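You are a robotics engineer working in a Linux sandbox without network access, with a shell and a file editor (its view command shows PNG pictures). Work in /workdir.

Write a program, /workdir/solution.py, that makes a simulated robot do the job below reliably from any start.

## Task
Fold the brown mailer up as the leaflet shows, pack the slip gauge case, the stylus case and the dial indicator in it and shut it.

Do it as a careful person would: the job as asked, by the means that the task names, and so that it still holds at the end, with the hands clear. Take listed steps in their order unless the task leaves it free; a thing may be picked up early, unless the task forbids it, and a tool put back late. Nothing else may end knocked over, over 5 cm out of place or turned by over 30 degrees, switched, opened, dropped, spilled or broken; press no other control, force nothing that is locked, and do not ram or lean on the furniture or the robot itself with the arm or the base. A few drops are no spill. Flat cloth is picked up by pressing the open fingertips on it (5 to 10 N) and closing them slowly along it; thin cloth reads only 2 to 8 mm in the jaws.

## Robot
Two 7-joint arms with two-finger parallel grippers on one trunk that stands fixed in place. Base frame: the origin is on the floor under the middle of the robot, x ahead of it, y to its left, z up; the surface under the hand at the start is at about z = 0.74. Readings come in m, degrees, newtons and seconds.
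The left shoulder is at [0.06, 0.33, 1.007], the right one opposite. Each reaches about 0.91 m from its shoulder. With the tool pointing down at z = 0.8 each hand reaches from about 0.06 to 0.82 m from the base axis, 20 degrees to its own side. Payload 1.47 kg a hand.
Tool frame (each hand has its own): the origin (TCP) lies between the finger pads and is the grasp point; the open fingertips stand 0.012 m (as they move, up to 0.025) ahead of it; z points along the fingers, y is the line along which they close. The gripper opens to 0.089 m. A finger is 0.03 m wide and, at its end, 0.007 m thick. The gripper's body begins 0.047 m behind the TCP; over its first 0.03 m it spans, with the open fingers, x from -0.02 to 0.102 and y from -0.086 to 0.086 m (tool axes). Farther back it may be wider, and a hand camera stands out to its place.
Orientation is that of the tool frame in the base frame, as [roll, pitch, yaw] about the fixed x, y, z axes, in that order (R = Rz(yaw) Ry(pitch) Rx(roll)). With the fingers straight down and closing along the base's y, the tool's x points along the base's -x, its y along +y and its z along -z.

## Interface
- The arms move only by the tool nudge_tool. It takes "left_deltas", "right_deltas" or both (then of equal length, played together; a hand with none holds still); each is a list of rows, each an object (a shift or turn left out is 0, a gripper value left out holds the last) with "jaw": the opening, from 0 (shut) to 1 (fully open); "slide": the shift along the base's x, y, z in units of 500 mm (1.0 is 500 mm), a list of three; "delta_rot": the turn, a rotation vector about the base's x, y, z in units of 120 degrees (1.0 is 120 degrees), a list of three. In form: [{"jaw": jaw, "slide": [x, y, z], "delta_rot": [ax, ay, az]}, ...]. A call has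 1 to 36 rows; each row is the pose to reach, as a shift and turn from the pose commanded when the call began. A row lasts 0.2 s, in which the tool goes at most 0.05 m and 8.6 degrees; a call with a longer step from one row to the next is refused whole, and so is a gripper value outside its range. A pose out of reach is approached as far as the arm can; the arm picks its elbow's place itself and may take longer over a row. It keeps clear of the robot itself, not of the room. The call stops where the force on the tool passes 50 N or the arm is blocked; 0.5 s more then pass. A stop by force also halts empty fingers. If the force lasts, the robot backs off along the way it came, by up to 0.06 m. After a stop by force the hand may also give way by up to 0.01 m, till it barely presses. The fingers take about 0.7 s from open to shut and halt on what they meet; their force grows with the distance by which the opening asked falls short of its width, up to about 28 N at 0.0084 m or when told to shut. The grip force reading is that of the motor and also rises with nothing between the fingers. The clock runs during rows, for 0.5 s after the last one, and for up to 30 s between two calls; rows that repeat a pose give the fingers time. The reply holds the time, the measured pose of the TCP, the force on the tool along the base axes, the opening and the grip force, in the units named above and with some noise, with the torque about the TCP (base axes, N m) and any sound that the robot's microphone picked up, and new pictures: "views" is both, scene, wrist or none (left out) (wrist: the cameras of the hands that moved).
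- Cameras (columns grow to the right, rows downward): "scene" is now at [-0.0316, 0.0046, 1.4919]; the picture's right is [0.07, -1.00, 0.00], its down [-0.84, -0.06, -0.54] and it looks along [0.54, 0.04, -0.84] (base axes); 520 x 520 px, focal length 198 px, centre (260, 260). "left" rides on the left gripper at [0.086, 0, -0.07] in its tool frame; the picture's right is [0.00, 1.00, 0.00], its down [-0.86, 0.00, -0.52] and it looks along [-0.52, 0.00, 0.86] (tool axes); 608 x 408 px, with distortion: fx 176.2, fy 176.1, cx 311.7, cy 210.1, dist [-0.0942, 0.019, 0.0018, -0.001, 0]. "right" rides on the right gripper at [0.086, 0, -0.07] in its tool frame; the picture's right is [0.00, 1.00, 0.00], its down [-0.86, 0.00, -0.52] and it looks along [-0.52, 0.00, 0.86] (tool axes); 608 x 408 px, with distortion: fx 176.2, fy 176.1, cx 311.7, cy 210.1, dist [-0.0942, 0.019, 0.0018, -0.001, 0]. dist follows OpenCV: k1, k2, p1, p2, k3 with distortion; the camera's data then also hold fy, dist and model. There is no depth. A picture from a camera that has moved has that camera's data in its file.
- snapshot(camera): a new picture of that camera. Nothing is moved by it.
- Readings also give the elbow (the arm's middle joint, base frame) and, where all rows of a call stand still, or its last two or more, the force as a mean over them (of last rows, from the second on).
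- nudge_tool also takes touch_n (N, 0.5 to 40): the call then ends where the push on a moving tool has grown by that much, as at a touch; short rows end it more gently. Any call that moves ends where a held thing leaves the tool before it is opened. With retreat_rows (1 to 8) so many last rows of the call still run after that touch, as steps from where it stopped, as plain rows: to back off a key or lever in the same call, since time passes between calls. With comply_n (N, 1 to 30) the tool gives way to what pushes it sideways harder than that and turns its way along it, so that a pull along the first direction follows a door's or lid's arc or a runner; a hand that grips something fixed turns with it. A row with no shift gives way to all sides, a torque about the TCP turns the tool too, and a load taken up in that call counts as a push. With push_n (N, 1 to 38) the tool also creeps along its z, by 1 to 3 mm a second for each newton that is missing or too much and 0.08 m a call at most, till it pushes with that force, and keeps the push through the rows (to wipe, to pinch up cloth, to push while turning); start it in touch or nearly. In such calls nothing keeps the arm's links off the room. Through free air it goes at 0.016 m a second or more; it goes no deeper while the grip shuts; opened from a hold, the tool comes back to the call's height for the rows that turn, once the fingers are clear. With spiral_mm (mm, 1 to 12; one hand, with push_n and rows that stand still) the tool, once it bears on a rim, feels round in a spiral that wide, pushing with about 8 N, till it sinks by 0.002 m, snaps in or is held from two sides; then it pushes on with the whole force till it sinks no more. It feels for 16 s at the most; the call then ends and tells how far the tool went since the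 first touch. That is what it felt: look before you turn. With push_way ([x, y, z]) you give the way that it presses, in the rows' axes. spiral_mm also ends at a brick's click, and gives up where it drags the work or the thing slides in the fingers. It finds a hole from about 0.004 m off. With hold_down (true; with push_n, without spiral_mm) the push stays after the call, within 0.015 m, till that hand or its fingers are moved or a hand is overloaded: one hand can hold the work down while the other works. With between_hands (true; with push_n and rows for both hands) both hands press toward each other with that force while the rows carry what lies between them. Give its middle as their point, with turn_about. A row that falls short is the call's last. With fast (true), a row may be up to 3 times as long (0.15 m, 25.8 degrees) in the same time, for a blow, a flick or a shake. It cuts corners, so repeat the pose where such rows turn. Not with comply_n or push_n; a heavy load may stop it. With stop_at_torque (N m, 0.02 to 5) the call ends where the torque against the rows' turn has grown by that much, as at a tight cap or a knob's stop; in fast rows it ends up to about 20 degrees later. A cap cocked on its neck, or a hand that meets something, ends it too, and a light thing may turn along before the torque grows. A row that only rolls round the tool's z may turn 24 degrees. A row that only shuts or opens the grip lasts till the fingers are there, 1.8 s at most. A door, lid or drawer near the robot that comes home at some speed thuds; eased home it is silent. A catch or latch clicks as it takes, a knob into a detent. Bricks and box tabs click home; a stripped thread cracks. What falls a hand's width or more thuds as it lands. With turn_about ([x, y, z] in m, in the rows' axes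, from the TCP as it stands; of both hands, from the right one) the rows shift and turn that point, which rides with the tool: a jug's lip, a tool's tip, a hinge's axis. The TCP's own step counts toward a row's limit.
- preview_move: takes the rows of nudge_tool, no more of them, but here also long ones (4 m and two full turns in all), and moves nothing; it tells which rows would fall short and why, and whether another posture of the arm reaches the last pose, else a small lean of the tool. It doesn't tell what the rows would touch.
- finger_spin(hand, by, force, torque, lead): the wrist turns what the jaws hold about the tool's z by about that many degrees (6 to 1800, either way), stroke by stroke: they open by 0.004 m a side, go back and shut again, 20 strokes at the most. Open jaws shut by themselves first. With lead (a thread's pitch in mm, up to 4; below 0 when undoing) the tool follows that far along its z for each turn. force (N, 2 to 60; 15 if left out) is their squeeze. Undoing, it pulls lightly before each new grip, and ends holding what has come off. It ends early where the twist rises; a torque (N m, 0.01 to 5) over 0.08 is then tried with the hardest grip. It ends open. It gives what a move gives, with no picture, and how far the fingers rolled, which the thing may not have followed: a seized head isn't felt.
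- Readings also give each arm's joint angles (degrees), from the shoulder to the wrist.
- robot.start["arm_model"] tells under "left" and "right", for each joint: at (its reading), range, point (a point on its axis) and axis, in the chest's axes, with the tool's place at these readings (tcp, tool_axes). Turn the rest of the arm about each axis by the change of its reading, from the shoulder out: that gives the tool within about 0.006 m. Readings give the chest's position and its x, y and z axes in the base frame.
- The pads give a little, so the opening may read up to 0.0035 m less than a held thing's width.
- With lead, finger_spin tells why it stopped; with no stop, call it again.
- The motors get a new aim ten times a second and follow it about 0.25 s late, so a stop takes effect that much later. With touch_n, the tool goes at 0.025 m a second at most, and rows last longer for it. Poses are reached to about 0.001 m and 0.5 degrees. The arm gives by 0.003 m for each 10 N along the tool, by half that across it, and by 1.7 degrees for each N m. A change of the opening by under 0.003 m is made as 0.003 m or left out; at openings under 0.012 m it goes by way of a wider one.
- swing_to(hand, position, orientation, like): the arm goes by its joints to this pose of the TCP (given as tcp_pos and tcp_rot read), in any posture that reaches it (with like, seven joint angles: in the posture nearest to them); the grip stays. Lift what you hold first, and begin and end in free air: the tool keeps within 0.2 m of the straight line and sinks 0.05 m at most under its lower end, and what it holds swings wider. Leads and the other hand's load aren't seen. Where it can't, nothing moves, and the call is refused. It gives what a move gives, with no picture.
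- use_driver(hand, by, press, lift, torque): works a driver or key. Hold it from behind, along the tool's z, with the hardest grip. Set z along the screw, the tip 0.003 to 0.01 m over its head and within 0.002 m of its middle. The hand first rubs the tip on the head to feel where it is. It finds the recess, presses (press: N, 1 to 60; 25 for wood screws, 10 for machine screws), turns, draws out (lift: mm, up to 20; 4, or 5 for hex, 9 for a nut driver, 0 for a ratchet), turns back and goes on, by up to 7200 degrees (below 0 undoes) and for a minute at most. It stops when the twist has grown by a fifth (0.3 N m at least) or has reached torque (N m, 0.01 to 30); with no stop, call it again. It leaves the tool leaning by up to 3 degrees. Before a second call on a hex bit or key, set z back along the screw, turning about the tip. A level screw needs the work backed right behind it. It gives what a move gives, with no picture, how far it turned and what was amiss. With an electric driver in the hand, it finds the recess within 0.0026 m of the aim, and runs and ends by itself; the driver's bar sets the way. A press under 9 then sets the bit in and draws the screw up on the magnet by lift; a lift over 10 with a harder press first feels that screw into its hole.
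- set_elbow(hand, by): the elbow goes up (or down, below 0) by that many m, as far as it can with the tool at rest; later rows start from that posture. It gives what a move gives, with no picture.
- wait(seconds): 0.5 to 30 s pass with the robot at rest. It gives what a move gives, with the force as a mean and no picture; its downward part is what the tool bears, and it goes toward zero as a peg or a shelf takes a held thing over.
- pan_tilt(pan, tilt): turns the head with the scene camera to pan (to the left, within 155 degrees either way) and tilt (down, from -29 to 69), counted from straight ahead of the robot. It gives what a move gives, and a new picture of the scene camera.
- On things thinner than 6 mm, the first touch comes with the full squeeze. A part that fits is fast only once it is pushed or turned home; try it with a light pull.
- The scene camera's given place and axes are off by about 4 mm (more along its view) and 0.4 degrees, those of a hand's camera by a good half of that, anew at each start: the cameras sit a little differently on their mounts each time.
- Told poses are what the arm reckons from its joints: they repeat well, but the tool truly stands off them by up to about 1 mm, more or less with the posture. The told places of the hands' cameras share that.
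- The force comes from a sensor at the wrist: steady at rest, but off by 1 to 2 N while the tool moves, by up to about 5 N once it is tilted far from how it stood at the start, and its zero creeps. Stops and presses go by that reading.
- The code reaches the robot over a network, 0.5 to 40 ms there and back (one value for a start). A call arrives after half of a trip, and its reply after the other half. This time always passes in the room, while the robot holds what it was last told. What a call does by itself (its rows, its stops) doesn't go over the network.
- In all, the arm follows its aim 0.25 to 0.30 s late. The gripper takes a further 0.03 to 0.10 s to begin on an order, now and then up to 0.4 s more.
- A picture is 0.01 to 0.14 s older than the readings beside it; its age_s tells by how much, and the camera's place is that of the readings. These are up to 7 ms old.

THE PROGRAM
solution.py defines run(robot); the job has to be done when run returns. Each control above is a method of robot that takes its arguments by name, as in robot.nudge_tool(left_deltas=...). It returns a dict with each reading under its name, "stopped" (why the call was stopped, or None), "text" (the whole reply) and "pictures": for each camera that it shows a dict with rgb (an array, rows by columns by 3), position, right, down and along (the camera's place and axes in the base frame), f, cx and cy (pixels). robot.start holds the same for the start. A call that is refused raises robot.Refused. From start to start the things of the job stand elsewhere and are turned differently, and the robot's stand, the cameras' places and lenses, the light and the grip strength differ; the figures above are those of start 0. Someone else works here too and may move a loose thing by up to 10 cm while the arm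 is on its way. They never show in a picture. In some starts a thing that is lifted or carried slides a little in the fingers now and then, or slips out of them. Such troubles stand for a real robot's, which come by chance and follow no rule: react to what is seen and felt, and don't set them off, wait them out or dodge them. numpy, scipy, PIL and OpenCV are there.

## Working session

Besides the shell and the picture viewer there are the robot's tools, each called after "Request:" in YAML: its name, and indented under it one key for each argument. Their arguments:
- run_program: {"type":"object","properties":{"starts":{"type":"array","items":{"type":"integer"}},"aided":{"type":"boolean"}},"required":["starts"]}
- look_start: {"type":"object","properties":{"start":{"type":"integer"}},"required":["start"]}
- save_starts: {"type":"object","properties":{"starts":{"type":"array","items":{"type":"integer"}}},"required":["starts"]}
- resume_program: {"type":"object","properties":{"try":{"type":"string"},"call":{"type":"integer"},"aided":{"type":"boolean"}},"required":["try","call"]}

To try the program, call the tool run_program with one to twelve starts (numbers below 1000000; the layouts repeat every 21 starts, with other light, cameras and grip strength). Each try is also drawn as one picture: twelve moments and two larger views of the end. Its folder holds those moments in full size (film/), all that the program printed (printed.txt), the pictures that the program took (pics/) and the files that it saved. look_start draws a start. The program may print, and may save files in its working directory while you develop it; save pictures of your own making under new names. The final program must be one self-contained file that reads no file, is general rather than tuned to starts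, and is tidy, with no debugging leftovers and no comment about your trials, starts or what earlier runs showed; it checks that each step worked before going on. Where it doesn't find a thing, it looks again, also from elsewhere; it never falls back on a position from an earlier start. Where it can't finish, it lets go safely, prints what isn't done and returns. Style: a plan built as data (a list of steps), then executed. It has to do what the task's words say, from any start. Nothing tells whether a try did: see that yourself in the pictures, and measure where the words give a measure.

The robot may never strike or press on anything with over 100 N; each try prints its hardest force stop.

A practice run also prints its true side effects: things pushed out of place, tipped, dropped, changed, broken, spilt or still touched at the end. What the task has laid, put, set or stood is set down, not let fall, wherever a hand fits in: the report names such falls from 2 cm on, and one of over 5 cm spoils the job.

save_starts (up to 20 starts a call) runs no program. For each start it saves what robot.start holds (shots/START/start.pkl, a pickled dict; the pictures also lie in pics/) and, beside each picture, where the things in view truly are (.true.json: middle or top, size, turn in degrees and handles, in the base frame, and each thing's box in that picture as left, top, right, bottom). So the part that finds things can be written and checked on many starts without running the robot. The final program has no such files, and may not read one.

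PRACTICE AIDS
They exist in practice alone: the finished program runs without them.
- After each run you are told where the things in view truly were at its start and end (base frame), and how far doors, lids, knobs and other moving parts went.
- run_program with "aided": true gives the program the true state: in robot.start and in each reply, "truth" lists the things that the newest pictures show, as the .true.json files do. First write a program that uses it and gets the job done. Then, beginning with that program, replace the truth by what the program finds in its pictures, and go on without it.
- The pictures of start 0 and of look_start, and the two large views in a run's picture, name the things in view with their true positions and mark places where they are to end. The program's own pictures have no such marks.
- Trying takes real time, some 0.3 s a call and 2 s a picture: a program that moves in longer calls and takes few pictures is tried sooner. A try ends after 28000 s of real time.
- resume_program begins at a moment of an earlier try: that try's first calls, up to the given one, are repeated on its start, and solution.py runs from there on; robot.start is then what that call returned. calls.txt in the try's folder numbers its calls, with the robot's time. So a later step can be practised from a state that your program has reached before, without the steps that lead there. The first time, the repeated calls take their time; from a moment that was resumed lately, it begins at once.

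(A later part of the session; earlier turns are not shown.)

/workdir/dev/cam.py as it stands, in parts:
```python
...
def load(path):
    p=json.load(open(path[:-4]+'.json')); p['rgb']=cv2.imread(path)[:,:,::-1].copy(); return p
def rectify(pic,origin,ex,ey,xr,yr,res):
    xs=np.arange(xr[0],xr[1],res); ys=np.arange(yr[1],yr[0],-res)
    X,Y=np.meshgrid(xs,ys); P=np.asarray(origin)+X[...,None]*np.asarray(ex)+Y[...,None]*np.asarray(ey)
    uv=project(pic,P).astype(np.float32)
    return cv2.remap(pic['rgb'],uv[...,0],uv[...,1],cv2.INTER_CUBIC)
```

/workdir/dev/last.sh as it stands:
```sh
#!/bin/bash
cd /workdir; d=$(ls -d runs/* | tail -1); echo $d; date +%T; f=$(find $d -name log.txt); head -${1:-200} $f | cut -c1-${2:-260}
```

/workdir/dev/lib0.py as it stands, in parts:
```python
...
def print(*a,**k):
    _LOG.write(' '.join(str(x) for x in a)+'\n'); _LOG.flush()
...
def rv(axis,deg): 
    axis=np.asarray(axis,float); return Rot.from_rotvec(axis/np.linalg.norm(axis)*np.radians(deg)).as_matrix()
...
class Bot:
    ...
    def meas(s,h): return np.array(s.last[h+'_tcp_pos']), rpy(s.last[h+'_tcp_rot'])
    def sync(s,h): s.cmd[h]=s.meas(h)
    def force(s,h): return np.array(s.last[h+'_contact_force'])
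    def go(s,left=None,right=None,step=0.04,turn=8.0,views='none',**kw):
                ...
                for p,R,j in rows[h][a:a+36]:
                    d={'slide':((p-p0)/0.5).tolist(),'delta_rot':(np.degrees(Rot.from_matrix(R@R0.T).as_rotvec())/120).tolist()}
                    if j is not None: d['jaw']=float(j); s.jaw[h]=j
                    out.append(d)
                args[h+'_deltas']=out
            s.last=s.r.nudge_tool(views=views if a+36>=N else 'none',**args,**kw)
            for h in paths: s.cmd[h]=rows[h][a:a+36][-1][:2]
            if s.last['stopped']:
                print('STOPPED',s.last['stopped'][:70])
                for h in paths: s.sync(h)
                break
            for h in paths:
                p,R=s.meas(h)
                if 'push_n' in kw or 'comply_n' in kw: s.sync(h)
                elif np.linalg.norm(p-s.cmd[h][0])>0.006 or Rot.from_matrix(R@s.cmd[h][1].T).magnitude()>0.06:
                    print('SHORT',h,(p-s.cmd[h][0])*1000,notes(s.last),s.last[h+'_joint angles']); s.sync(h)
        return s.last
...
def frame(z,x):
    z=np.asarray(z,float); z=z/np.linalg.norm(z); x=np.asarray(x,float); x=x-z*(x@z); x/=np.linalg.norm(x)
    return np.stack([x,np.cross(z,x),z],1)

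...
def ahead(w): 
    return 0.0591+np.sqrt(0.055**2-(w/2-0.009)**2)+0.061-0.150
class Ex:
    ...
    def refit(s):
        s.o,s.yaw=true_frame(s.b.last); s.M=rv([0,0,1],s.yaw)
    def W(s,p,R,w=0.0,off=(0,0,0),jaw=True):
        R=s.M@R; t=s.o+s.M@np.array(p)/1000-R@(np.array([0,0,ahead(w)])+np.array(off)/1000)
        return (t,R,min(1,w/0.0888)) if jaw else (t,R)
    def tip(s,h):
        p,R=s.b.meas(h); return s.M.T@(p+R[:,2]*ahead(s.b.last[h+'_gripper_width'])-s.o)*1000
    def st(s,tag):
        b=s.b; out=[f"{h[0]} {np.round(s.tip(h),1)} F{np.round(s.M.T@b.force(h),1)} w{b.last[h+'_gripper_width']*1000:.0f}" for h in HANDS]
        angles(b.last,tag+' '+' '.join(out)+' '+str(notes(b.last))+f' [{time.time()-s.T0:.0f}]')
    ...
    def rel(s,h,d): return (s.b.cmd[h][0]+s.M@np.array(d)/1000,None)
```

```bash
/workdir/dev/last.sh 80 300
```

```text
runs/006_start10
08:24:23
[0.5377 0.0504 0.74  ] -105.07726157032384
a l [   1.2 -160.    60.1] F[ 0.3  0.2 -0.2] w0 r [ 0.9 44.9 60. ] F[0.2 0.6 0.2] w89  [5] t 6.5 [0.538, 0.05, 0.741] -105.0 0 
b l [   0.7 -149.3    7.7] F[ 0.2 -0.1  0.2] w0 r [ 0.  45.4 11.8] F[-0.4  0.2  0.3] w89  [10] t 7.5 [0.538, 0.05, 0.741] -105.0 0 
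hold l [   0.7 -150.4    8. ] F[0.  0.3 0.1] w0 r [-1.5 46.1  5.8] F[ 3.7 -4.5 19.1] w89  [13] t 9.7 [0.539, 0.051, 0.742] -105.0 0 
narrow4 l [   0.2 -144.3    0.5] F[ 0.   0.7 -0.1] w0 r [-0.8 45.1  5.8] F[ 3.3 -4.3 19. ] w89  [16] t 11.2 [0.539, 0.051, 0.742] -105.0 0 
push l [   0.5 -132.3    0.8] F[-0.6 -3.   1. ] w0 r [-0.9 45.3  5.8] F[ 3.1 -3.7 18.9] w89  [20] t 13.4 [0.539, 0.051, 0.742] -105.0 0 
up l [   0.3 -131.4    1.4] F[ 0.1 -3.   1.4] w0 r [-1.  45.4  5.8] F[ 2.9 -3.4 18.5] w89  [23] t 14.4 [0.539, 0.051, 0.742] -105.0 0 
up l [  -0.  -131.1    3.7] F[ 0.4 -2.3 -0.5] w0 r [-1.  45.6  5.8] F[ 2.4 -3.3 18.5] w89  [25] t 15.6 [0.539, 0.051, 0.742] -105.0 0 
up l [  -0.1 -130.2    6.2] F[-0.4 -3.  -0.7] w0 r [-1.2 46.3  5.6] F[ 3.1 -3.6 19.8] w89  [27] t 17.0 [0.54, 0.051, 0.742] -105.0 1 bw=1 fw=1
narrow8 l [   0.3 -142.9    1.1] F[ 0.3  0.7 -0.4] w0 r [-0.6 45.2  5.6] F[ 2.9 -3.6 19.6] w89  [33] t 19.4 [0.54, 0.051, 0.742] -105.0 0 fw=1
push l [   0.1 -130.6    2. ] F[-1.  -7.4  5.1] w0 r [-0.7 46.2  5.6] F[ 2.1 -1.2 20. ] w89  [37] t 21.6 [0.541, 0.051, 0.741] -105.0 0 
up l [   0.  -130.5    2.1] F[-0.7 -7.7  3.8] w0 r [-0.7 46.3  5.6] F[ 2.2 -1.4 20.1] w89  [39] t 22.6 [0.541, 0.051, 0.741] -105.0 0 
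up l [   0.1 -130.1    2.7] F[-0.1 -5.9  0. ] w0 r [-0.8 46.4  5.6] F[ 2.1 -1.2 20. ] w89  [41] t 23.8 [0.541, 0.051, 0.742] -105.0 0 
up l [  -0.2 -129.1    4.9] F[ 0.8 -6.4 -0.8] w0 r [-0.6 47.4  5.6] F[ 1.6  0.5 19.6] w89  [44] t 25.2 [0.542, 0.051, 0.742] -105.0 0 bw=0 fw=1
narrowtilt l [   0.6 -138.8    4.4] F[0.  0.6 0.3] w0 r [-0.1 45.5  5.6] F[ 1.8 -0.2 20.3] w89  [49] t 27.5 [0.542, 0.051, 0.742] -105.0 0 fw=1
push l [   0.4 -122.4    3.7] F[ 0.2  0.3 -0.1] w0 r [-0.1 45.5  5.6] F[ 1.6  0.  19.8] w89  [52] t 29.7 [0.542, 0.051, 0.742] -105.0 0 fw=1
up l [   0.4 -118.     5.4] F[-0.2  0.3 -0.1] w0 r [-0.1 45.5  5.6] F[ 1.8 -0.1 20.1] w89  [55] t 30.7 [0.542, 0.051, 0.742] -105.0 0 fw=1
up l [   0.1 -111.3    7. ] F[-0.   0.1  0.1] w0 r [-0.1 45.5  5.6] F[ 1.7 -0.1 20. ] w89  [57] t 31.9 [0.542, 0.051, 0.742] -105.0 0 fw=1
up l [   0.2 -102.9   10. ] F[ 0.2  0.1 -0.3] w0 r [-0.1 45.5  5.6] F[ 1.8 -0.1 20. ] w89  [59] t 33.2 [0.542, 0.051, 0.742] -105.0 0 fw=1
back l [   0.4 -135.5    2.6] F[0.3 0.1 0. ] w0 r [ 0.  45.6  5.6] F[ 1.8 -0.2 20. ] w89  [67] t 37.8 [0.542, 0.051, 0.742] -105.0 0 fw=1
push l [   0.2 -123.2    3.7] F[-0.4 -2.2  3.1] w0 r [ 0.  45.6  5.6] F[ 1.7  0.1 19.8] w89  [71] t 40.0 [0.542, 0.051, 0.742] -105.0 0 
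up l [   0.1 -121.3    4.1] F[ 0.4 -0.2  1.2] w0 r [ 0.  45.6  5.6] F[ 1.7 -0.2 20. ] w89  [73] t 41.0 [0.542, 0.051, 0.742] -105.0 0 
up l [  -0.1 -114.9    5.5] F[ 0.2  0.1 -0.3] w0 r [ 0.  45.6  5.6] F[ 1.8 -0.1 19.8] w89  [75] t 42.1 [0.542, 0.051, 0.742] -105.0 0 
up l [  -0.4 -105.6    8.8] F[ 0.2  0.4 -0.2] w0 r [ 0.  45.6  5.6] F[ 1.8 -0.1 19.9] w89  [78] t 43.5 [0.542, 0.051, 0.742] -105.0 0 
pad l [ -0.5 -99.4   4.9] F[0.  0.  0.1] w60 r [-0.  45.5  5.6] F[ 1.7 -0.1 19.8] w89  [82] t 46.0 [0.542, 0.051, 0.742] -105.0 0 
push l [  1.  -91.5   6.9] F[-0.2 -2.7  4.8] w61 r [-0.  45.5  5.6] F[ 1.7  0.1 19.7] w89  [86] t 48.2 [0.542, 0.051, 0.742] -105.0 0 
up l [  1.  -89.4   7.4] F[ 0.4 -1.2  2.6] w61 r [-0.  45.5  5.6] F[ 1.8  0.1 19.9] w89  [88] t 49.2 [0.542, 0.051, 0.742] -105.0 0 
up l [ -0.3 -84.5   8.5] F[ 0.  -0.1 -0.1] w60 r [-0.  45.5  5.6] F[ 1.9 -0.  19.9] w89  [90] t 50.4 [0.542, 0.051, 0.742] -105.0 0 
up l [ -0.2 -75.8  11.6] F[0.3 0.1 0.1] w60 r [-0.  45.5  5.6] F[ 2.  0. 20.] w89  [92] t 51.8 [0.542, 0.051, 0.742] -105.0 0 
```

```bash
cd /workdir/dev; cat >> lib0.py <<'EOF'
def resync(e,h,d=(0,0,0)):
    e.b.go(**{h:[e.rel(h,d)]}); e.b.sync(h)
EOF
cat > e2.py <<'EOF'
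def run(robot):
    e=Ex(robot); b=e.b; W=e.W; st=e.st
    Rr=frame([0,-0.4,-1],[0,1,0]); X=-30
    Rl=frame([0,0,-1],[0,-1,0]); w=0; off=(-15,0,0); N=5
    b.go(left=[W([-100,-160,200],Rl)],right=[W([150,45,200],frame([0,-0.3,-1],[-1,0,0]),0.0888)])
    b.go(left=[W([X,-160,60],Rl)],right=[W([0,-10,60],Rr,0.0888)]); st('a')
    b.go(left=[W([X,-150,8],Rl)],right=[W([0,-10,13],Rr,0.0888)],views='both'); st('b')
    b.go(right=[(None,None)]*8,push_n=20,hold_down=True,push_way=[0,0,-1]); st('hold')
    way=(e.M@np.array([0,1.,0])).tolist()
    e.refit()
    b.go(left=[W([X,-129,0.5],Rl,w,off)]); st('near')
    b.go(left=[(None,None)]*6,push_n=N,push_way=way); st('push')
    for k in range(8):
        b.go(left=[e.rel('left',[0,0,[3,3,4,5,5,6,6,6][k]])],step=0.0015,push_n=N,push_way=way); st('up')
        if e.tip('left')[1]>-132 and e.ang('front wall')<8: break
    b.go(left=[(None,None)],views='both')
    if e.ang('front wall')>10:
      resync(e,'left',(0,-15,0)); st('rel')
      b.go(left=[W([X,-135,10],Rl,w,off)],step=0.02)
      for ang in (60,90,110,130,150):
        t=np.radians(ang); z=30
        y=-61.5-(z if ang<=90 else 60*np.sin(t))/np.tan(t)-3
        if ang==60: z=10; y=-61.5-10/np.tan(t)-3
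        if ang==130: 
            resync(e,'right',(0,0,20)); b.go(right=[W([0,40,13],Rr,0.0888)]); b.go(right=[(None,None)]*8,push_n=20,hold_down=True,push_way=[0,0,-1]); st('hold')
        b.go(left=[W([X,y,z if ang<=90 else 20],Rl,w,off)],step=0.008); st(str(ang))
        b.go(left=[W([X,-135,z],Rl,w,off)],step=0.02); st('rel')
      b.last=robot.wait(seconds=5); st('later')
    resync(e,'left',(0,-10,60)); resync(e,'right',(0,0,100))
    b.go(left=[W([-150,-100,200],Rl)],right=[W([250,0,200],Rr,0.0888)],views='both')
    b.go(left=[W([-250,-130,60],Rl)])
    for w in (0,):
      for ax,angs in ((0,(0,5,12,25,45)),(1,(-5,-12,-25,-45))):
        for a in angs:
            R=rv([1,0,0] if ax==0 else [0,1,0],a)@Rl
            sup=(15 if ax==0 else 7)*abs(np.sin(np.radians(a)))
            b.go(left=[W([-270,-110,sup+8],R,w),W([-270,-110,sup+2],R,w)])
            b.go(left=[W([-270,-110,sup-6],R,w)],touch_n=2,step=0.0007); p,Rm=b.meas('left')
            print('probe',ax,a,'tcp z',(p[2]-0.74)*1000,'down in tool',-Rm[2],b.force('left'))
            resync(e,'left',(0,0,8))
EOF
cat lib0.py e2.py > ../solution.py
```

```text
(no output)
```

Request:
run_program:
  starts: [10]
  aided: true

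```text
start 10: the program ran to its end; ended at 61 s after 43 calls; force stops 0; side effects: none; picture: runs/007_start10/film.png
truly, at the start (base frame, m): brown mailer middle [0.538, 0.05, 0.741], turned -105.0 degrees; slip gauge case middle [0.395, -0.307, 0.749], turned 161.0 degrees; brown mailer inside top [0.542, 0.049, 0.743], turned -105.0 degrees; stylus case middle [0.561, -0.338, 0.748], turned 43.0 degrees; dial indicator middle [0.404, 0.35, 0.748], turned 21.0 degrees; brown mailer right inner wall middle [0.485, -0.145, 0.741], turned to 0.0 degrees (shut 90.0, open 0.0); brown mailer right wall top middle [0.494, -0.111, 0.741], turned to 0.0 degrees (shut 90.0, open 0.0); brown mailer front wall middle [0.447, 0.075, 0.741], turned to 0.0 degrees (shut 90.0, open 0.0); brown mailer left front ear middle [0.48, 0.193, 0.741], turned to -0.0 degrees (shut 90.0, open 0.0); brown mailer right outer wall middle [0.504, -0.076, 0.741], turned to 0.0 degrees (shut 90.0, open 0.0); brown mailer right front ear middle [0.416, -0.044, 0.741], turned to -0.0 degrees (shut 90.0, open 0.0); brown mailer left outer wall middle [0.572, 0.177, 0.741], turned to 0.0 degrees (shut 90.0, open 0.0); brown mailer left wall top middle [0.581, 0.211, 0.741], turned to 0.0 degrees (shut 90.0, open 0.0); brown mailer right back ear middle [0.595, -0.092, 0.741], turned to 0.0 degrees (shut 90.0, open 0.0); brown mailer left inner wall middle [0.59, 0.246, 0.741], turned to 0.0 degrees (shut 90.0, open 0.0); brown mailer back wall middle [0.629, 0.026, 0.741], turned to -0.0 degrees (shut 90.0, open 0.0)
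truly, at the end (base frame, m): brown mailer middle [0.541, 0.05, 0.742], turned -105.0 degrees; slip gauge case middle [0.395, -0.307, 0.749], turned 161.0 degrees; brown mailer inside top [0.545, 0.049, 0.743], turned -105.0 degrees; stylus case middle [0.561, -0.338, 0.748], turned 43.0 degrees; dial indicator middle [0.405, 0.35, 0.748], turned 21.0 degrees; brown mailer left inner wall middle [0.595, 0.245, 0.742], turned to -0.0 degrees (shut 90.0, open 0.0); brown mailer left wall top middle [0.585, 0.211, 0.742], turned to -0.0 degrees (shut 90.0, open 0.0); brown mailer left front ear middle [0.484, 0.193, 0.742], turned to 0.0 degrees (shut 90.0, open 0.0); brown mailer left outer wall middle [0.576, 0.177, 0.742], turned to 0.1 degrees (shut 90.0, open 0.0); brown mailer right inner wall middle [0.487, -0.144, 0.742], turned to -0.0 degrees (shut 90.0, open 0.0); brown mailer right wall top middle [0.496, -0.11, 0.742], turned to -0.0 degrees (shut 90.0, open 0.0); brown mailer right outer wall middle [0.506, -0.076, 0.742], turned to 0.0 degrees (shut 90.0, open 0.0); brown mailer right back ear middle [0.598, -0.092, 0.742], turned to 0.0 degrees (shut 90.0, open 0.0); brown mailer right front ear middle [0.419, -0.043, 0.742], turned to 0.0 degrees (shut 90.0, open 0.0); brown mailer left back ear middle [0.663, 0.144, 0.742], turned to 0.0 degrees (shut 90.0, open 0.0); leaflet middle [0.777, 0.452, 0.873], turned -91.0 degrees
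truly, parts that move: brown mailer right inner wall turns from 90 (shut) to 0 (open) degrees: 0 at the start, 0 to 0 on the way, -0 at the end; brown mailer right wall top turns from 90 (shut) to 0 (open) degrees: 0 at the start, 0 to 0 on the way, -0 at the end; brown mailer front wall turns from 90 (shut) to 0 (open) degrees: 0 at the start, 0 to 5.9 on the way, 0 at the end; brown mailer left front ear turns from 90 (shut) to 0 (open) degrees: -0 at the start, -0 to -0 on the way, 0 at the end; brown mailer right outer wall turns from 90 (shut) to 0 (open) degrees: 0 at the start, 0 to 0.2 on the way, 0 at the end; brown mailer right front ear turns from 90 (shut) to 0 (open) degrees: -0 at the start, -0 to -0 on the way, 0 at the end; brown mailer left outer wall turns from 90 (shut) to 0 (open) degrees: 0 at the start, 0 to 0.2 on the way, 0.1 at the end; brown mailer left wall top turns from 90 (shut) to 0 (open) degrees: 0 at the start, 0 to 0 on the way, -0 at the end
```

```bash
/workdir/dev/last.sh 80 300 | grep -v STOPPED
```

```text
runs/007_start10
08:27:41
[0.5377 0.0504 0.74  ] -105.07726157032384
a l [ -29.  -160.2   59.7] F[-0.1  0.1 -0.2] w0 r [ -0.3 -10.8  59.7] F[-0.2  0.   0.3] w89  [6] t 6.5 [0.538, 0.05, 0.741] -105.0 0 
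b l [ -29.9 -149.7    7.9] F[-0.3  0.2 -0.3] w0 r [ -0.4 -10.2  12.9] F[-0.6  0.2  0.2] w89  [11] t 7.5 [0.538, 0.05, 0.741] -105.0 0 
hold l [ -29.8 -150.5    8. ] F[-0.2  0.3 -0.1] w0 r [-1.6 -9.2  7.2] F[ 2.6 -5.2 18.8] w89  [14] t 9.8 [0.539, 0.051, 0.741] -105.0 0 
near l [ -29.7 -144.4    0.4] F[0.1 0.1 0. ] w0 r [ -0.8 -10.7   7.2] F[ 2.5 -5.1 18.8] w89  [15] t 10.6 [0.539, 0.051, 0.741] -105.0 0 
push l [ -29.9 -140.2    0.3] F[-1.2 -4.   1.8] w0 r [-1.2 -9.8  7. ] F[ 1.3 -2.5 18.5] w89  [20] t 12.4 [0.54, 0.051, 0.741] -105.0 0 
up l [ -30.2 -140.3    1.4] F[ 0.1 -4.  -0.5] w0 r [-1.1 -9.7  7. ] F[ 1.5 -2.5 18.5] w89  [23] t 13.6 [0.54, 0.051, 0.741] -105.0 0 fw=1
up l [ -30.3 -139.2    4.2] F[-0.2 -4.  -1. ] w0 r [-1.4 -8.8  6.8] F[ 2.7 -2.4 20.2] w90  [26] t 14.7 [0.541, 0.051, 0.741] -105.0 0 fw=3
up l [ -30.5 -138.7    7.6] F[ 0.3 -4.1 -1.6] w0 r [-1.7 -8.7  6.8] F[ 2.1 -2.  20.1] w90  [29] t 15.9 [0.541, 0.051, 0.741] -105.0 0 fw=6
up l [ -29.9 -134.    15.4] F[ 0.1  0.1 -0.2] w0 r [-1.7 -8.6  6.8] F[ 2.1 -1.9 20.1] w90  [31] t 17.3 [0.542, 0.051, 0.741] -106.0 0 
up l [ -29.7 -126.1   20.3] F[-0.1  0.1  0. ] w0 r [-1.7 -8.6  6.8] F[ 2. -2. 20.] w90  [34] t 18.7 [0.542, 0.051, 0.741] -105.0 0 
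SHORT right [ -1.3  -2.  -13. ]  [62.5, 60.3, -56.7, 65.4, 57.7, 96.5, 26.0]
probe 0 0 tcp z 24.399999999999977 down in tool [-0. -0.  1.] [0.2 0.1 0.3]
probe 0 5 tcp z 25.499999999999968 down in tool [0.0872 0.0052 0.9962] [0.2 0.  0.1]
probe 0 12 tcp z 26.800000000000047 down in tool [ 0.2028 -0.0034  0.9792] [0.1 0.1 0.2]
probe 0 25 tcp z 28.29999999999999 down in tool [ 0.4274 -0.0016  0.9041] [ 0.2 -0.1  0.2]
probe 0 45 tcp z 27.900000000000034 down in tool [0.7083 0.0025 0.7059] [ 0.2 -0.3  0. ]
probe 1 -5 tcp z 24.399999999999977 down in tool [-0.      0.0854  0.9963] [0.2 0.2 0.4]
probe 1 -12 tcp z 24.700000000000056 down in tool [0.     0.2045 0.9789] [ 0.6 -0.1 -0.1]
probe 1 -25 tcp z 23.900000000000034 down in tool [0.0017 0.421  0.907 ] [ 1.1 -0.2  0.1]
probe 1 -45 tcp z 20.80000000000004 down in tool [0.0017 0.7059 0.7083] [ 1.2 -0.1  0. ]
```

```bash
cd /workdir/dev; sed -i 's/return 0.0591+np.sqrt/return 0.0591+np.sqrt/' lib0.py; cat > e2.py <<'EOF'
def run(robot):
    e=Ex(robot); b=e.b; W=e.W; st=e.st
    Rr=frame([0,-0.4,-1],[0,1,0]); X=-30
    Rl=frame([0,0,-1],[0,-1,0]); w=0; off=(-15,0,0)
    b.go(left=[W([-100,-160,200],Rl)],right=[W([150,45,200],frame([0,-0.3,-1],[-1,0,0]),0.0888)])
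    b.go(left=[W([X,-160,60],Rl)],right=[W([0,-10,60],Rr,0.0888)])
    b.go(left=[W([X,-150,8],Rl)],right=[W([0,-10,13],Rr,0.0888)],views='wrist')
    b.go(right=[(None,None)]*8,push_n=30,hold_down=True,push_way=[0,0,-1]); st('hold')
    way=(e.M@np.array([0,1.,0])).tolist()
    for N in (8,12,16):
        e.refit()
        b.go(left=[W([X,-135,8],Rl,w,off)]); b.sync('left')
        b.go(left=[W([X,-129,0.4],Rl,w,off)]); st('near')
        b.go(left=[(None,None)]*5,push_n=N,push_way=way); st('push')
        p0=b.cmd['left'][0]
        arc=lambda a:np.array([0,65*(1-np.cos(np.radians(a))),65*np.sin(np.radians(a))])
        a0=0
        for a1 in (12,24,36):
            p0=b.cmd['left'][0]
            b.go(left=[(p0+e.M@(arc(a)-arc(a0))/1000,None) for a in np.linspace(a0,a1,5)[1:]],push_n=N,push_way=way); st('up'); a0=a1
            if e.ang('front wall')<a1/2: break
        if e.ang('front wall')>20: break
        resync(e,'left',(0,-5,5))
    if e.ang('front wall')>10:
      resync(e,'left',(0,-15,0)); st('rel')
      b.go(left=[W([X,-135,10],Rl,w,off)],step=0.02)
      resync(e,'right',(0,0,20)); b.go(right=[W([0,40,13],Rr,0.0888)]); b.go(right=[(None,None)]*8,push_n=25,hold_down=True,push_way=[0,0,-1]); st('hold')
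      Rl=frame([0,0.5,-1],[0,-1,0])
      b.go(left=[W([X,-135,16],Rl,w,off)],step=0.02)
      for ang in (60,90,110,130,150):
        t=np.radians(ang); r=40 if ang>60 else 19
        z=r*np.sin(t); y=-61.5-r*np.cos(t)-3
        if ang>=130: z=25; y=-61.5+(25 if ang==130 else 48)
        b.go(left=[W([X,y,z],Rl,w,off)],step=0.008); st(str(ang))
        b.go(left=[W([X,-135,z],Rl,w,off)],step=0.02); st('rel')
      b.last=robot.wait(seconds=5); st('later')
    resync(e,'left',(0,-10,60)); resync(e,'right',(0,0,100))
    b.go(left=[(None,None)],views='both'); st('end')
EOF
cat lib0.py e2.py > ../solution.py
```

```text
(no output)
```

Request:
run_program:
  starts: [10]
  aided: true

```text
start 10: the program ran to its end; ended at 29 s after 22 calls; force stops 1, the hardest at 50 N; side effects: none; picture: runs/008_start10/film.png
truly, at the start (base frame, m): brown mailer middle [0.538, 0.05, 0.741], turned -105.0 degrees; slip gauge case middle [0.395, -0.307, 0.749], turned 161.0 degrees; brown mailer inside top [0.542, 0.049, 0.743], turned -105.0 degrees; stylus case middle [0.561, -0.338, 0.748], turned 43.0 degrees; dial indicator middle [0.404, 0.35, 0.748], turned 21.0 degrees; brown mailer right inner wall middle [0.485, -0.145, 0.741], turned to 0.0 degrees (shut 90.0, open 0.0); brown mailer right wall top middle [0.494, -0.111, 0.741], turned to 0.0 degrees (shut 90.0, open 0.0); brown mailer front wall middle [0.447, 0.075, 0.741], turned to 0.0 degrees (shut 90.0, open 0.0); brown mailer left front ear middle [0.48, 0.193, 0.741], turned to -0.0 degrees (shut 90.0, open 0.0); brown mailer right outer wall middle [0.504, -0.076, 0.741], turned to 0.0 degrees (shut 90.0, open 0.0); brown mailer right front ear middle [0.416, -0.044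, 0.741], turned to -0.0 degrees (shut 90.0, open 0.0); brown mailer left outer wall middle [0.572, 0.177, 0.741], turned to 0.0 degrees (shut 90.0, open 0.0); brown mailer left wall top middle [0.581, 0.211, 0.741], turned to 0.0 degrees (shut 90.0, open 0.0); brown mailer right back ear middle [0.595, -0.092, 0.741], turned to 0.0 degrees (shut 90.0, open 0.0); brown mailer left inner wall middle [0.59, 0.246, 0.741], turned to 0.0 degrees (shut 90.0, open 0.0); brown mailer back wall middle [0.629, 0.026, 0.741], turned to -0.0 degrees (shut 90.0, open 0.0)
truly, at the end (base frame, m): brown mailer middle [0.587, 0.044, 0.742], turned -101.0 degrees; slip gauge case middle [0.395, -0.307, 0.749], turned 161.0 degrees; brown mailer inside top [0.591, 0.044, 0.743], turned -101.0 degrees; stylus case middle [0.561, -0.338, 0.748], turned 43.0 degrees; dial indicator middle [0.404, 0.35, 0.748], turned 21.0 degrees; brown mailer front wall middle [0.495, 0.063, 0.742], turned to 0.9 degrees (shut 90.0, open 0.0); brown mailer left front ear middle [0.521, 0.183, 0.742], turned to 0.1 degrees (shut 90.0, open 0.0); brown mailer right front ear middle [0.472, -0.057, 0.742], turned to 0.0 degrees (shut 90.0, open 0.0); brown mailer right outer wall middle [0.561, -0.084, 0.742], turned to 0.0 degrees (shut 90.0, open 0.0); brown mailer left outer wall middle [0.613, 0.173, 0.742], turned to 0.1 degrees (shut 90.0, open 0.0); brown mailer back wall middle [0.679, 0.026, 0.742], turned to -0.0 degrees (shut 90.0, open 0.0); brown mailer right wall top middle [0.554, -0.119, 0.742], turned to -0.0 degrees (shut 90.0, open 0.0); brown mailer left wall top middle [0.62, 0.208, 0.742], turned to 0.0 degrees (shut 90.0, open 0.0); brown mailer right back ear middle [0.654,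 -0.094, 0.742], turned to 0.0 degrees (shut 90.0, open 0.0); brown mailer left back ear middle [0.702, 0.146, 0.742], turned to 0.2 degrees (shut 90.0, open 0.0); brown mailer right inner wall middle [0.547, -0.154, 0.742], turned to -0.0 degrees (shut 90.0, open 0.0)
truly, parts that move: brown mailer right inner wall turns from 90 (shut) to 0 (open) degrees: 0 at the start, 0 to 0 on the way, -0 at the end; brown mailer right wall top turns from 90 (shut) to 0 (open) degrees: 0 at the start, -0.1 to 0 on the way, -0 at the end; brown mailer front wall turns from 90 (shut) to 0 (open) degrees: 0 at the start, 0 to 1.2 on the way, 0.9 at the end; brown mailer left front ear turns from 90 (shut) to 0 (open) degrees: -0 at the start, -0 to 0.1 on the way, 0.1 at the end; brown mailer right outer wall turns from 90 (shut) to 0 (open) degrees: 0 at the start, 0 to 0.4 on the way, 0 at the end; brown mailer right front ear turns from 90 (shut) to 0 (open) degrees: -0 at the start, -0 to -0 on the way, 0 at the end; brown mailer left outer wall turns from 90 (shut) to 0 (open) degrees: 0 at the start, 0 to 0.1 on the way, 0.1 at the end; brown mailer left wall top turns from 90 (shut) to 0 (open) degrees: 0 at the start, 0 to 0 on the way, 0 at the end
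```

```bash
/workdir/dev/last.sh 80 300 | grep -v STOPPED
```

```text
runs/008_start10
08:30:26
[0.5377 0.0504 0.74  ] -105.07726157032384
hold l [ -29.7 -150.7    8.2] F[-0.2  0.3 -0.1] w0 r [-2.6 -8.5  6.9] F[ 6.6 -8.2 30.2] w90  [14] t 9.8 [0.54, 0.051, 0.741] -105.0 0 
near l [ -30.3 -144.6    0.3] F[-0.2  0.4  0.1] w0 r [ -1.3 -10.2   6.9] F[ 6.1 -7.9 30.1] w90  [17] t 11.3 [0.54, 0.051, 0.741] -105.0 0 
push l [ -30.1 -138.6    0.4] F[-0.1  0.3 -0.2] w0 r [-1.8 -8.   7.5] F[0.5 0.2 1.9] w89 ['stops so far: 1, the hardest at 50 N'] [20] t 12.8 [0.542, 0.051, 0.741] -105.0 0 
up l [ -30.  -127.1   13.7] F[ 0.1  0.1 -0.2] w0 r [-2.  -7.9  7.4] F[-0.3  1.4  2.9] w89 ['stops so far: 1, the hardest at 50 N'] [22] t 14.2 [0.546, 0.051, 0.741] -105.0 0 fw=1
near l [ -29.9 -143.8    0.4] F[ 0.2  0.3 -0.1] w0 r [ -0.7 -14.5   7.4] F[-0.2  0.8  3.3] w89 ['stops so far: 1, the hardest at 50 N'] [26] t 16.5 [0.546, 0.051, 0.741] -105.0 0 fw=1
push l [ -29.8 -128.5    0.3] F[ 0.5 -2.3  0.4] w0 r [ -0.7 -14.2   7.5] F[-0.   1.3  4.3] w89 ['stops so far: 1, the hardest at 50 N'] [29] t 18.1 [0.559, 0.048, 0.741] -105.0 0 
up l [ -30.5 -115.6   13.9] F[ 0.2  0.1 -0.1] w0 r [ -0.7 -14.5   7.4] F[-0.4  1.1  3.3] w89 ['stops so far: 1, the hardest at 50 N'] [33] t 19.5 [0.563, 0.047, 0.741] -105.0 0 fw=1
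near l [ -29.9 -143.7    0.2] F[-0.1  0.2 -0.2] w0 r [ -0.3 -31.9   7.4] F[-0.2  0.9  3.5] w89 ['stops so far: 1, the hardest at 50 N'] [37] t 22.2 [0.563, 0.047, 0.741] -105.0 0 fw=1
push l [ -29.1 -127.5    0. ] F[ 0.5 -4.4  2.5] w0 r [ -0.2 -31.6   7.4] F[-0.6  1.7  3.1] w89 ['stops so far: 1, the hardest at 50 N'] [41] t 23.8 [0.578, 0.045, 0.741] -103.0 0 
up l [ -30.1 -111.    13.8] F[ 0.2  0.5 -0.3] w0 r [ -0.2 -31.7   7.4] F[-0.2  1.4  3.4] w89 ['stops so far: 1, the hardest at 50 N'] [45] t 25.1 [0.587, 0.044, 0.741] -101.0 0 fw=1
end l [ -30.6 -125.9   78.3] F[0.1 0.  0. ] w0 r [  0.1 -31.8 106.7] F[-0.3  0.2  0.3] w89 ['stops so far: 1, the hardest at 50 N'] [51] t 29.0 [0.587, 0.044, 0.742] -101.0 0 fw=1
```

```bash
cd /workdir/dev; python3 - <<'EOF'
s=open('e2.py').read()
s=s.replace("""    b.go(right=[(None,None)]*8,push_n=30,hold_down=True,push_way=[0,0,-1]); st('hold')
""","""    b.go(right=[W([0,-10,4],Rr,0.0888)],touch_n=3,step=0.001); st('touch')
""")
s=s.replace("""        e.refit()
""","""        b.go(right=[(None,None)]*6,push_n=22,hold_down=True,push_way=[0,0,-1]); st('hold')
        e.refit()
""")
s=s.replace("""        b.go(left=[(None,None)]*5,push_n=N,push_way=way); st('push')""","""        b.go(left=[W([X,-122,0.4],Rl,w,off)],touch_n=2,step=0.001); st('touch')
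        b.go(left=[(None,None)]*5,push_n=N,push_way=way); st('push')""").replace("(8,12,16)","(7,10,13)")
open('e2.py','w').write(s)
s=open('lib0.py').read()
s=s.replace("s.last['stopped'][:70]","s.last['stopped'][:70 if 'as much' in s.last['stopped'] else 300]")
open('lib0.py','w').write(s)
EOF
cat lib0.py e2.py > ../solution.py; grep STOP ../runs/008*/log.txt
```

```text
STOPPED stopped in row 5 (right hand): the force on the tool passed its limit 
```

Request:
run_program:
  starts: [10]
  aided: true

```text
start 10: the program ran to its end; ended at 81 s after 48 calls; force stops 0; side effects: none; picture: runs/009_start10/film.png
truly, at the start (base frame, m): brown mailer middle [0.538, 0.05, 0.741], turned -105.0 degrees; slip gauge case middle [0.395, -0.307, 0.749], turned 161.0 degrees; brown mailer inside top [0.542, 0.049, 0.743], turned -105.0 degrees; stylus case middle [0.561, -0.338, 0.748], turned 43.0 degrees; dial indicator middle [0.404, 0.35, 0.748], turned 21.0 degrees; brown mailer right inner wall middle [0.485, -0.145, 0.741], turned to 0.0 degrees (shut 90.0, open 0.0); brown mailer right wall top middle [0.494, -0.111, 0.741], turned to 0.0 degrees (shut 90.0, open 0.0); brown mailer front wall middle [0.447, 0.075, 0.741], turned to 0.0 degrees (shut 90.0, open 0.0); brown mailer left front ear middle [0.48, 0.193, 0.741], turned to -0.0 degrees (shut 90.0, open 0.0); brown mailer right outer wall middle [0.504, -0.076, 0.741], turned to 0.0 degrees (shut 90.0, open 0.0); brown mailer right front ear middle [0.416, -0.044, 0.741], turned to -0.0 degrees (shut 90.0, open 0.0); brown mailer left outer wall middle [0.572, 0.177, 0.741], turned to 0.0 degrees (shut 90.0, open 0.0); brown mailer left wall top middle [0.581, 0.211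, 0.741], turned to 0.0 degrees (shut 90.0, open 0.0); brown mailer right back ear middle [0.595, -0.092, 0.741], turned to 0.0 degrees (shut 90.0, open 0.0); brown mailer left inner wall middle [0.59, 0.246, 0.741], turned to 0.0 degrees (shut 90.0, open 0.0); brown mailer back wall middle [0.629, 0.026, 0.741], turned to -0.0 degrees (shut 90.0, open 0.0)
truly, at the end (base frame, m): brown mailer middle [0.547, 0.051, 0.741], turned -107.0 degrees; slip gauge case middle [0.395, -0.307, 0.749], turned 161.0 degrees; brown mailer inside top [0.551, 0.05, 0.743], turned -107.0 degrees; stylus case middle [0.561, -0.338, 0.748], turned 43.0 degrees; dial indicator middle [0.404, 0.35, 0.748], turned 21.0 degrees; brown mailer back wall middle [0.637, 0.024, 0.742], turned to 0.0 degrees (shut 90.0, open 0.0); brown mailer front wall middle [0.457, 0.078, 0.746], turned to 7.4 degrees (shut 90.0, open 0.0); brown mailer left front ear middle [0.494, 0.195, 0.746], turned to 0.2 degrees (shut 90.0, open 0.0); brown mailer left back ear middle [0.671, 0.141, 0.742], turned to 0.3 degrees (shut 90.0, open 0.0); brown mailer right back ear middle [0.6, -0.093, 0.742], turned to 0.0 degrees (shut 90.0, open 0.0); brown mailer left outer wall middle [0.585, 0.176, 0.742], turned to 0.0 degrees (shut 90.0, open 0.0); brown mailer right outer wall middle [0.509, -0.074, 0.742], turned to 0.2 degrees (shut 90.0, open 0.0); brown mailer lid middle [0.725, -0.003, 0.742], turned to -0.0 degrees (shut 90.0, open 0.0); brown mailer right front ear middle [0.423, -0.039, 0.746], turned to 0.0 degrees (shut 90.0, open 0.0); brown mailer left wall top middle [0.595, 0.211, 0.742], turned to -0.0 degrees (shut 90.0, open 0.0); brown mailer right wall top middle [0.498, -0.109, 0.742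], turned to -0.1 degrees (shut 90.0, open 0.0)
truly, parts that move: brown mailer right inner wall turns from 90 (shut) to 0 (open) degrees: 0 at the start, -0.1 to 0 on the way, -0.1 at the end; brown mailer right wall top turns from 90 (shut) to 0 (open) degrees: 0 at the start, -0.1 to 0 on the way, -0.1 at the end; brown mailer front wall turns from 90 (shut) to 0 (open) degrees: 0 at the start, 0 to 32.9 on the way, 7.4 at the end; brown mailer left front ear turns from 90 (shut) to 0 (open) degrees: -0 at the start, -0 to 0.2 on the way, 0.2 at the end; brown mailer right outer wall turns from 90 (shut) to 0 (open) degrees: 0 at the start, 0 to 0.4 on the way, 0.2 at the end; brown mailer right front ear turns from 90 (shut) to 0 (open) degrees: -0 at the start, -0 to -0 on the way, 0 at the end; brown mailer left outer wall turns from 90 (shut) to 0 (open) degrees: 0 at the start, 0 to 0.2 on the way, 0 at the end; brown mailer left wall top turns from 90 (shut) to 0 (open) degrees: 0 at the start, 0 to 0 on the way, -0 at the end
```

```bash
/workdir/dev/last.sh 80 300 | grep -v 'as much'
```

```text
runs/009_start10
08:34:04
[0.5377 0.0504 0.74  ] -105.07726157032384
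STOPPED stopped in row 9 (right hand): the force on the tool changed by as muc
touch l [ -29.8 -150.2    7.7] F[0.  0.2 0. ] w0 r [  0.1 -10.1   7.8] F[-0.5  0.2  0.9] w89  [14] t 9.8 [0.538, 0.05, 0.741] -105.0 0 
hold l [ -29.6 -150.5    8. ] F[0.1 0.1 0. ] w0 r [-2.1 -8.7  6.9] F[ 4.1 -5.  21.6] w89  [18] t 11.6 [0.54, 0.051, 0.741] -105.0 0 
near l [ -30.9 -144.1    0.2] F[0.2 0.1 0.1] w0 r [ -0.8 -10.3   6.9] F[ 3.8 -4.7 21.1] w89  [22] t 13.1 [0.54, 0.051, 0.741] -105.0 0 
touch l [ -29.9 -142.3    0.3] F[ 0.1  0.1 -0.1] w0 r [ -0.8 -10.2   6.9] F[ 3.8 -4.8 21.5] w89  [24] t 14.4 [0.54, 0.051, 0.741] -105.0 0 
push l [ -30.8 -139.3    0.3] F[-0.7 -7.   3.2] w0 r [-1.2 -8.6  6.8] F[ 1.8 -2.2 20.5] w90  [28] t 16.0 [0.541, 0.051, 0.741] -105.0 0 
up l [ -30.6 -137.9   11. ] F[-0.8 -5.2 -2. ] w0 r [-1.1 -8.   6.7] F[ 1.7 -1.6 21.8] w90  [31] t 17.4 [0.542, 0.051, 0.741] -105.0 0 fw=8
up l [ -30.4 -128.1   27.3] F[ 0.1  0.1 -0.1] w0 r [-1.  -7.8  6.8] F[ 1.6 -1.1 21.8] w90  [35] t 18.8 [0.542, 0.051, 0.741] -105.0 0 
hold l [ -30.4 -133.2   31.6] F[-0.1  0.1 -0.4] w0 r [-0.9 -7.8  6.8] F[ 1.8 -1.2 21.7] w90  [39] t 21.4 [0.542, 0.051, 0.741] -105.0 0 
near l [ -29.7 -143.6    0.2] F[-0.4  0.1  2.1] w0 r [ -0.3 -10.5   6.8] F[ 1.7 -1.4 21.8] w90  [42] t 22.9 [0.542, 0.051, 0.741] -105.0 0 
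touch l [ -29.5 -143.9    0.3] F[-0.2  0.1 -0.1] w0 r [ -0.4 -10.4   6.8] F[ 1.7 -1.2 21.8] w90  [44] t 24.0 [0.542, 0.051, 0.741] -105.0 0 
push l [ -29.3 -141.     0.1] F[  0.3 -11.5   8.1] w0 r [ -0.3 -10.3   6.8] F[ 1.3 -0.2 21. ] w90  [48] t 25.6 [0.543, 0.051, 0.741] -105.0 0 
up l [ -30.4 -138.9    9.7] F[ 0.1 -7.9 -1.5] w0 r [-0.6 -9.1  6.5] F[ 1.4  1.  20.7] w90  [51] t 27.0 [0.544, 0.051, 0.741] -106.0 0 fw=8
up l [ -30.1 -127.8   26.4] F[-0.2  0.3 -0.2] w0 r [-0.6 -8.5  6.4] F[ 2.   0.8 22.3] w90  [53] t 28.4 [0.545, 0.051, 0.741] -106.0 0 
hold l [ -29.8 -133.    30.8] F[0.1 0.1 0. ] w0 r [-0.6 -8.5  6.4] F[ 2.   0.7 22.5] w90  [58] t 30.9 [0.545, 0.051, 0.741] -106.0 0 
near l [ -29.7 -144.1    1.1] F[-0.2  0.   0.1] w0 r [  0.3 -11.    6.4] F[ 1.6  0.8 22.4] w90  [61] t 32.5 [0.545, 0.051, 0.741] -106.0 0 
touch l [ -29.4 -141.2    0.7] F[-0.1 -0.  -0.3] w0 r [  0.2 -11.    6.4] F[ 1.9  0.7 22.6] w90  [64] t 34.2 [0.545, 0.051, 0.741] -106.0 0 
push l [ -29.9 -138.7    0.3] F[ -1.5 -14.2   7.5] w0 r [  0.7 -10.    6.4] F[ 1.   3.4 20.7] w90  [68] t 35.8 [0.547, 0.051, 0.741] -106.0 0 
up l [ -30.2 -137.6    9.8] F[ -0.9 -11.3  -1.3] w0 r [ 0.6 -9.6  6.4] F[ 0.8  3.9 20.6] w90  [72] t 37.2 [0.547, 0.051, 0.741] -107.0 0 fw=8
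up l [ -30.5 -132.5   23.8] F[ -0.7 -11.7  -0.2] w0 r [ 1.  -8.7  6. ] F[ 0.8  4.9 20.9] w91  [75] t 38.6 [0.549, 0.05, 0.741] -107.0 0 fw=20
up l [ -30.5 -125.8   36.9] F[ -1.7 -12.7   3.3] w0 r [ 1.  -8.7  5.9] F[ 0.6  5.  20.8] w91  [78] t 40.0 [0.549, 0.05, 0.741] -107.0 0 fw=33
SHORT left [ 6.3076 -2.2738  2.3   ]  [49.4, 7.9, -19.0, 138.5, 5.3, 34.1, -170.3]
rel l [ -29.9 -133.7   39.2] F[0.  0.2 0. ] w0 r [ 1.  -8.8  5.9] F[ 1.1  4.5 21.1] w91  [80] t 40.7 [0.549, 0.05, 0.741] -107.0 0 fw=10
STOPPED stopped in row 1 (right hand): the held thing left the tool; the commanded pose is now the measured one
hold l [ -29.6 -150.5   10. ] F[-0.1  0.2 -0.2] w0 r [-2.2 41.4  6.8] F[ 5.2 -5.5 25. ] w89  [87] t 46.0 [0.547, 0.051, 0.741] -107.0 0 fw=10
60 l [-30.  -87.1   9.9] F[-0.  -1.   1.9] w0 r [-2.5 41.7  6.8] F[ 3.7 -3.9 24.2] w89  [96] t 50.4 [0.547, 0.051, 0.741] -107.0 0 
rel l [ -29.9 -147.8    9.2] F[ 0.2  0.4 -0.4] w0 r [-2.5 41.8  6.9] F[ 4.1 -4.  24.4] w90  [99] t 51.8 [0.547, 0.051, 0.741] -107.0 0 fw=7
90 l [-30.  -77.2  33. ] F[-0.   0.1 -0.4] w0 r [-2.5 41.9  6.8] F[ 3.5 -3.8 24.1] w89  [103] t 54.3 [0.547, 0.051, 0.741] -107.0 0 fw=7
rel l [ -30.  -148.    32.9] F[ 0.   0.  -0.3] w0 r [-2.6 41.9  6.9] F[ 3.4 -3.4 24.3] w90  [106] t 55.7 [0.548, 0.051, 0.741] -107.0 0 fw=7
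110 l [-29.8 -63.7  30.3] F[ 0.3  0.2 -0.5] w0 r [-2.5 42.2  7.1] F[ 3.4 -3.4 23.9] w90  [111] t 58.6 [0.548, 0.052, 0.741] -107.0 0 fw=7
rel l [ -29.5 -148.2   30.6] F[-0.1  0.2 -0.4] w0 r [-2.6 42.2  7.1] F[ 3.3 -3.  23.8] w90  [114] t 60.2 [0.548, 0.052, 0.741] -107.0 0 fw=7
130 l [-29.6 -49.7  17.6] F[-0.1  0.1 -0.1] w0 r [-2.5 42.3  7.1] F[ 3.3 -3.3 23.8] w90  [119] t 63.4 [0.548, 0.052, 0.741] -107.0 0 fw=7
rel l [ -29.9 -147.9   17.8] F[ 0.4 -0.2 -0.5] w0 r [-2.6 42.3  7.1] F[ 3.3 -2.9 24. ] w90  [122] t 65.0 [0.548, 0.052, 0.741] -107.0 0 fw=7
150 l [-29.9 -26.7  17.4] F[-0.   0.5 -0.4] w0 r [-2.5 42.3  7.1] F[ 3.2 -3.2 23.9] w90  [130] t 68.8 [0.548, 0.052, 0.741] -107.0 0 fw=7
rel l [ -30.1 -147.5   18. ] F[-0.   0.4 -0.2] w0 r [-2.6 42.4  7. ] F[ 3.8 -2.8 24. ] w90  [134] t 70.8 [0.548, 0.052, 0.741] -107.0 0 fw=7
later l [ -29.9 -147.4   17.8] F[-0.   0.5  0. ] w0 r [-2.8 42.5  7. ] F[ 3.3 -2.7 24. ] w90  [143] t 76.3 [0.548, 0.052, 0.741] -107.0 0 fw=7
SHORT right [ -1.7  -1.9 -15.7]  [45.5, 67.6, -47.4, 41.9, 54.9, 100.7, 32.2]
end l [ -30.1 -158.6   77.7] F[ 0.2 -0.  -0.3] w0 r [ 0.2 40.  90.8] F[-0.1  0.3  0.3] w89  [150] t 81.2 [0.547, 0.051, 0.741] -107.0 0 fw=7
```

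```bash
cd /workdir/dev; python3 -c "
from cam import *
from PIL import Image
ims=[]
for s in range(20):
    p=load(f'../shots/{s}/pics/000_scene.png')
    res=0.004
    im=rectify(p,[0,0,0.74],[0,-1,0],[1,0,0],(-0.8,0.8),(0.15,1.15),res)
    def px(x,y): return (int((-y+0.8)/res),int((1.15-x)/res))
    for x in (0.4,0.6,0.8): cv2.line(im,px(x,0.8),px(x,-0.8),(255,255,0),1)
    for y in (-0.25,0,0.25): cv2.line(im,px(0.15,y),px(1.15,y),(255,255,0),1)
    cv2.putText(im,str(s),(5,20),0,0.7,(255,255,255),2)
    ims.append(im)
Image.fromarray(np.vstack([np.hstack(ims[i*5:i*5+5]) for i in range(4)])).save('/tmp/a.png')
"; ls ../runs/009_start10/pics ../runs/007_start10/pics | tr '\n' ' '; python3 -c "
from PIL import Image
import glob
fs=sorted(glob.glob('/workdir/runs/007_start10/pics/*left.png'))[1:3]+sorted(glob.glob('/workdir/runs/007_start10/pics/*right.png'))[1:3]
W=Image.new('RGB',(912*2,612*2))
for i,f in enumerate(fs): W.paste(Image.open(f).point(lambda v:255*(v/255)**0.6).resize((912,612),Image.LANCZOS),((i%2)*912,(i//2)*612))
W.save('/tmp/b.png')"
```

```text
../runs/007_start10/pics: 000_left.json 000_left.png 000_right.json 000_right.png 000_scene.json 000_scene.png 004_left.json 004_left.png 004_right.json 004_right.png 004_scene.json 004_scene.png 015_left.json 015_left.png 015_scene.json 015_scene.png 018_left.json 018_left.png 018_right.json 018_right.png 018_scene.json 018_scene.png  ../runs/009_start10/pics: 000_left.json 000_left.png 000_right.json 000_right.png 000_scene.json 000_scene.png 004_left.json 004_left.png 004_right.json 004_right.png 061_left.json 061_left.png 061_scene.json 061_scene.png 
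```

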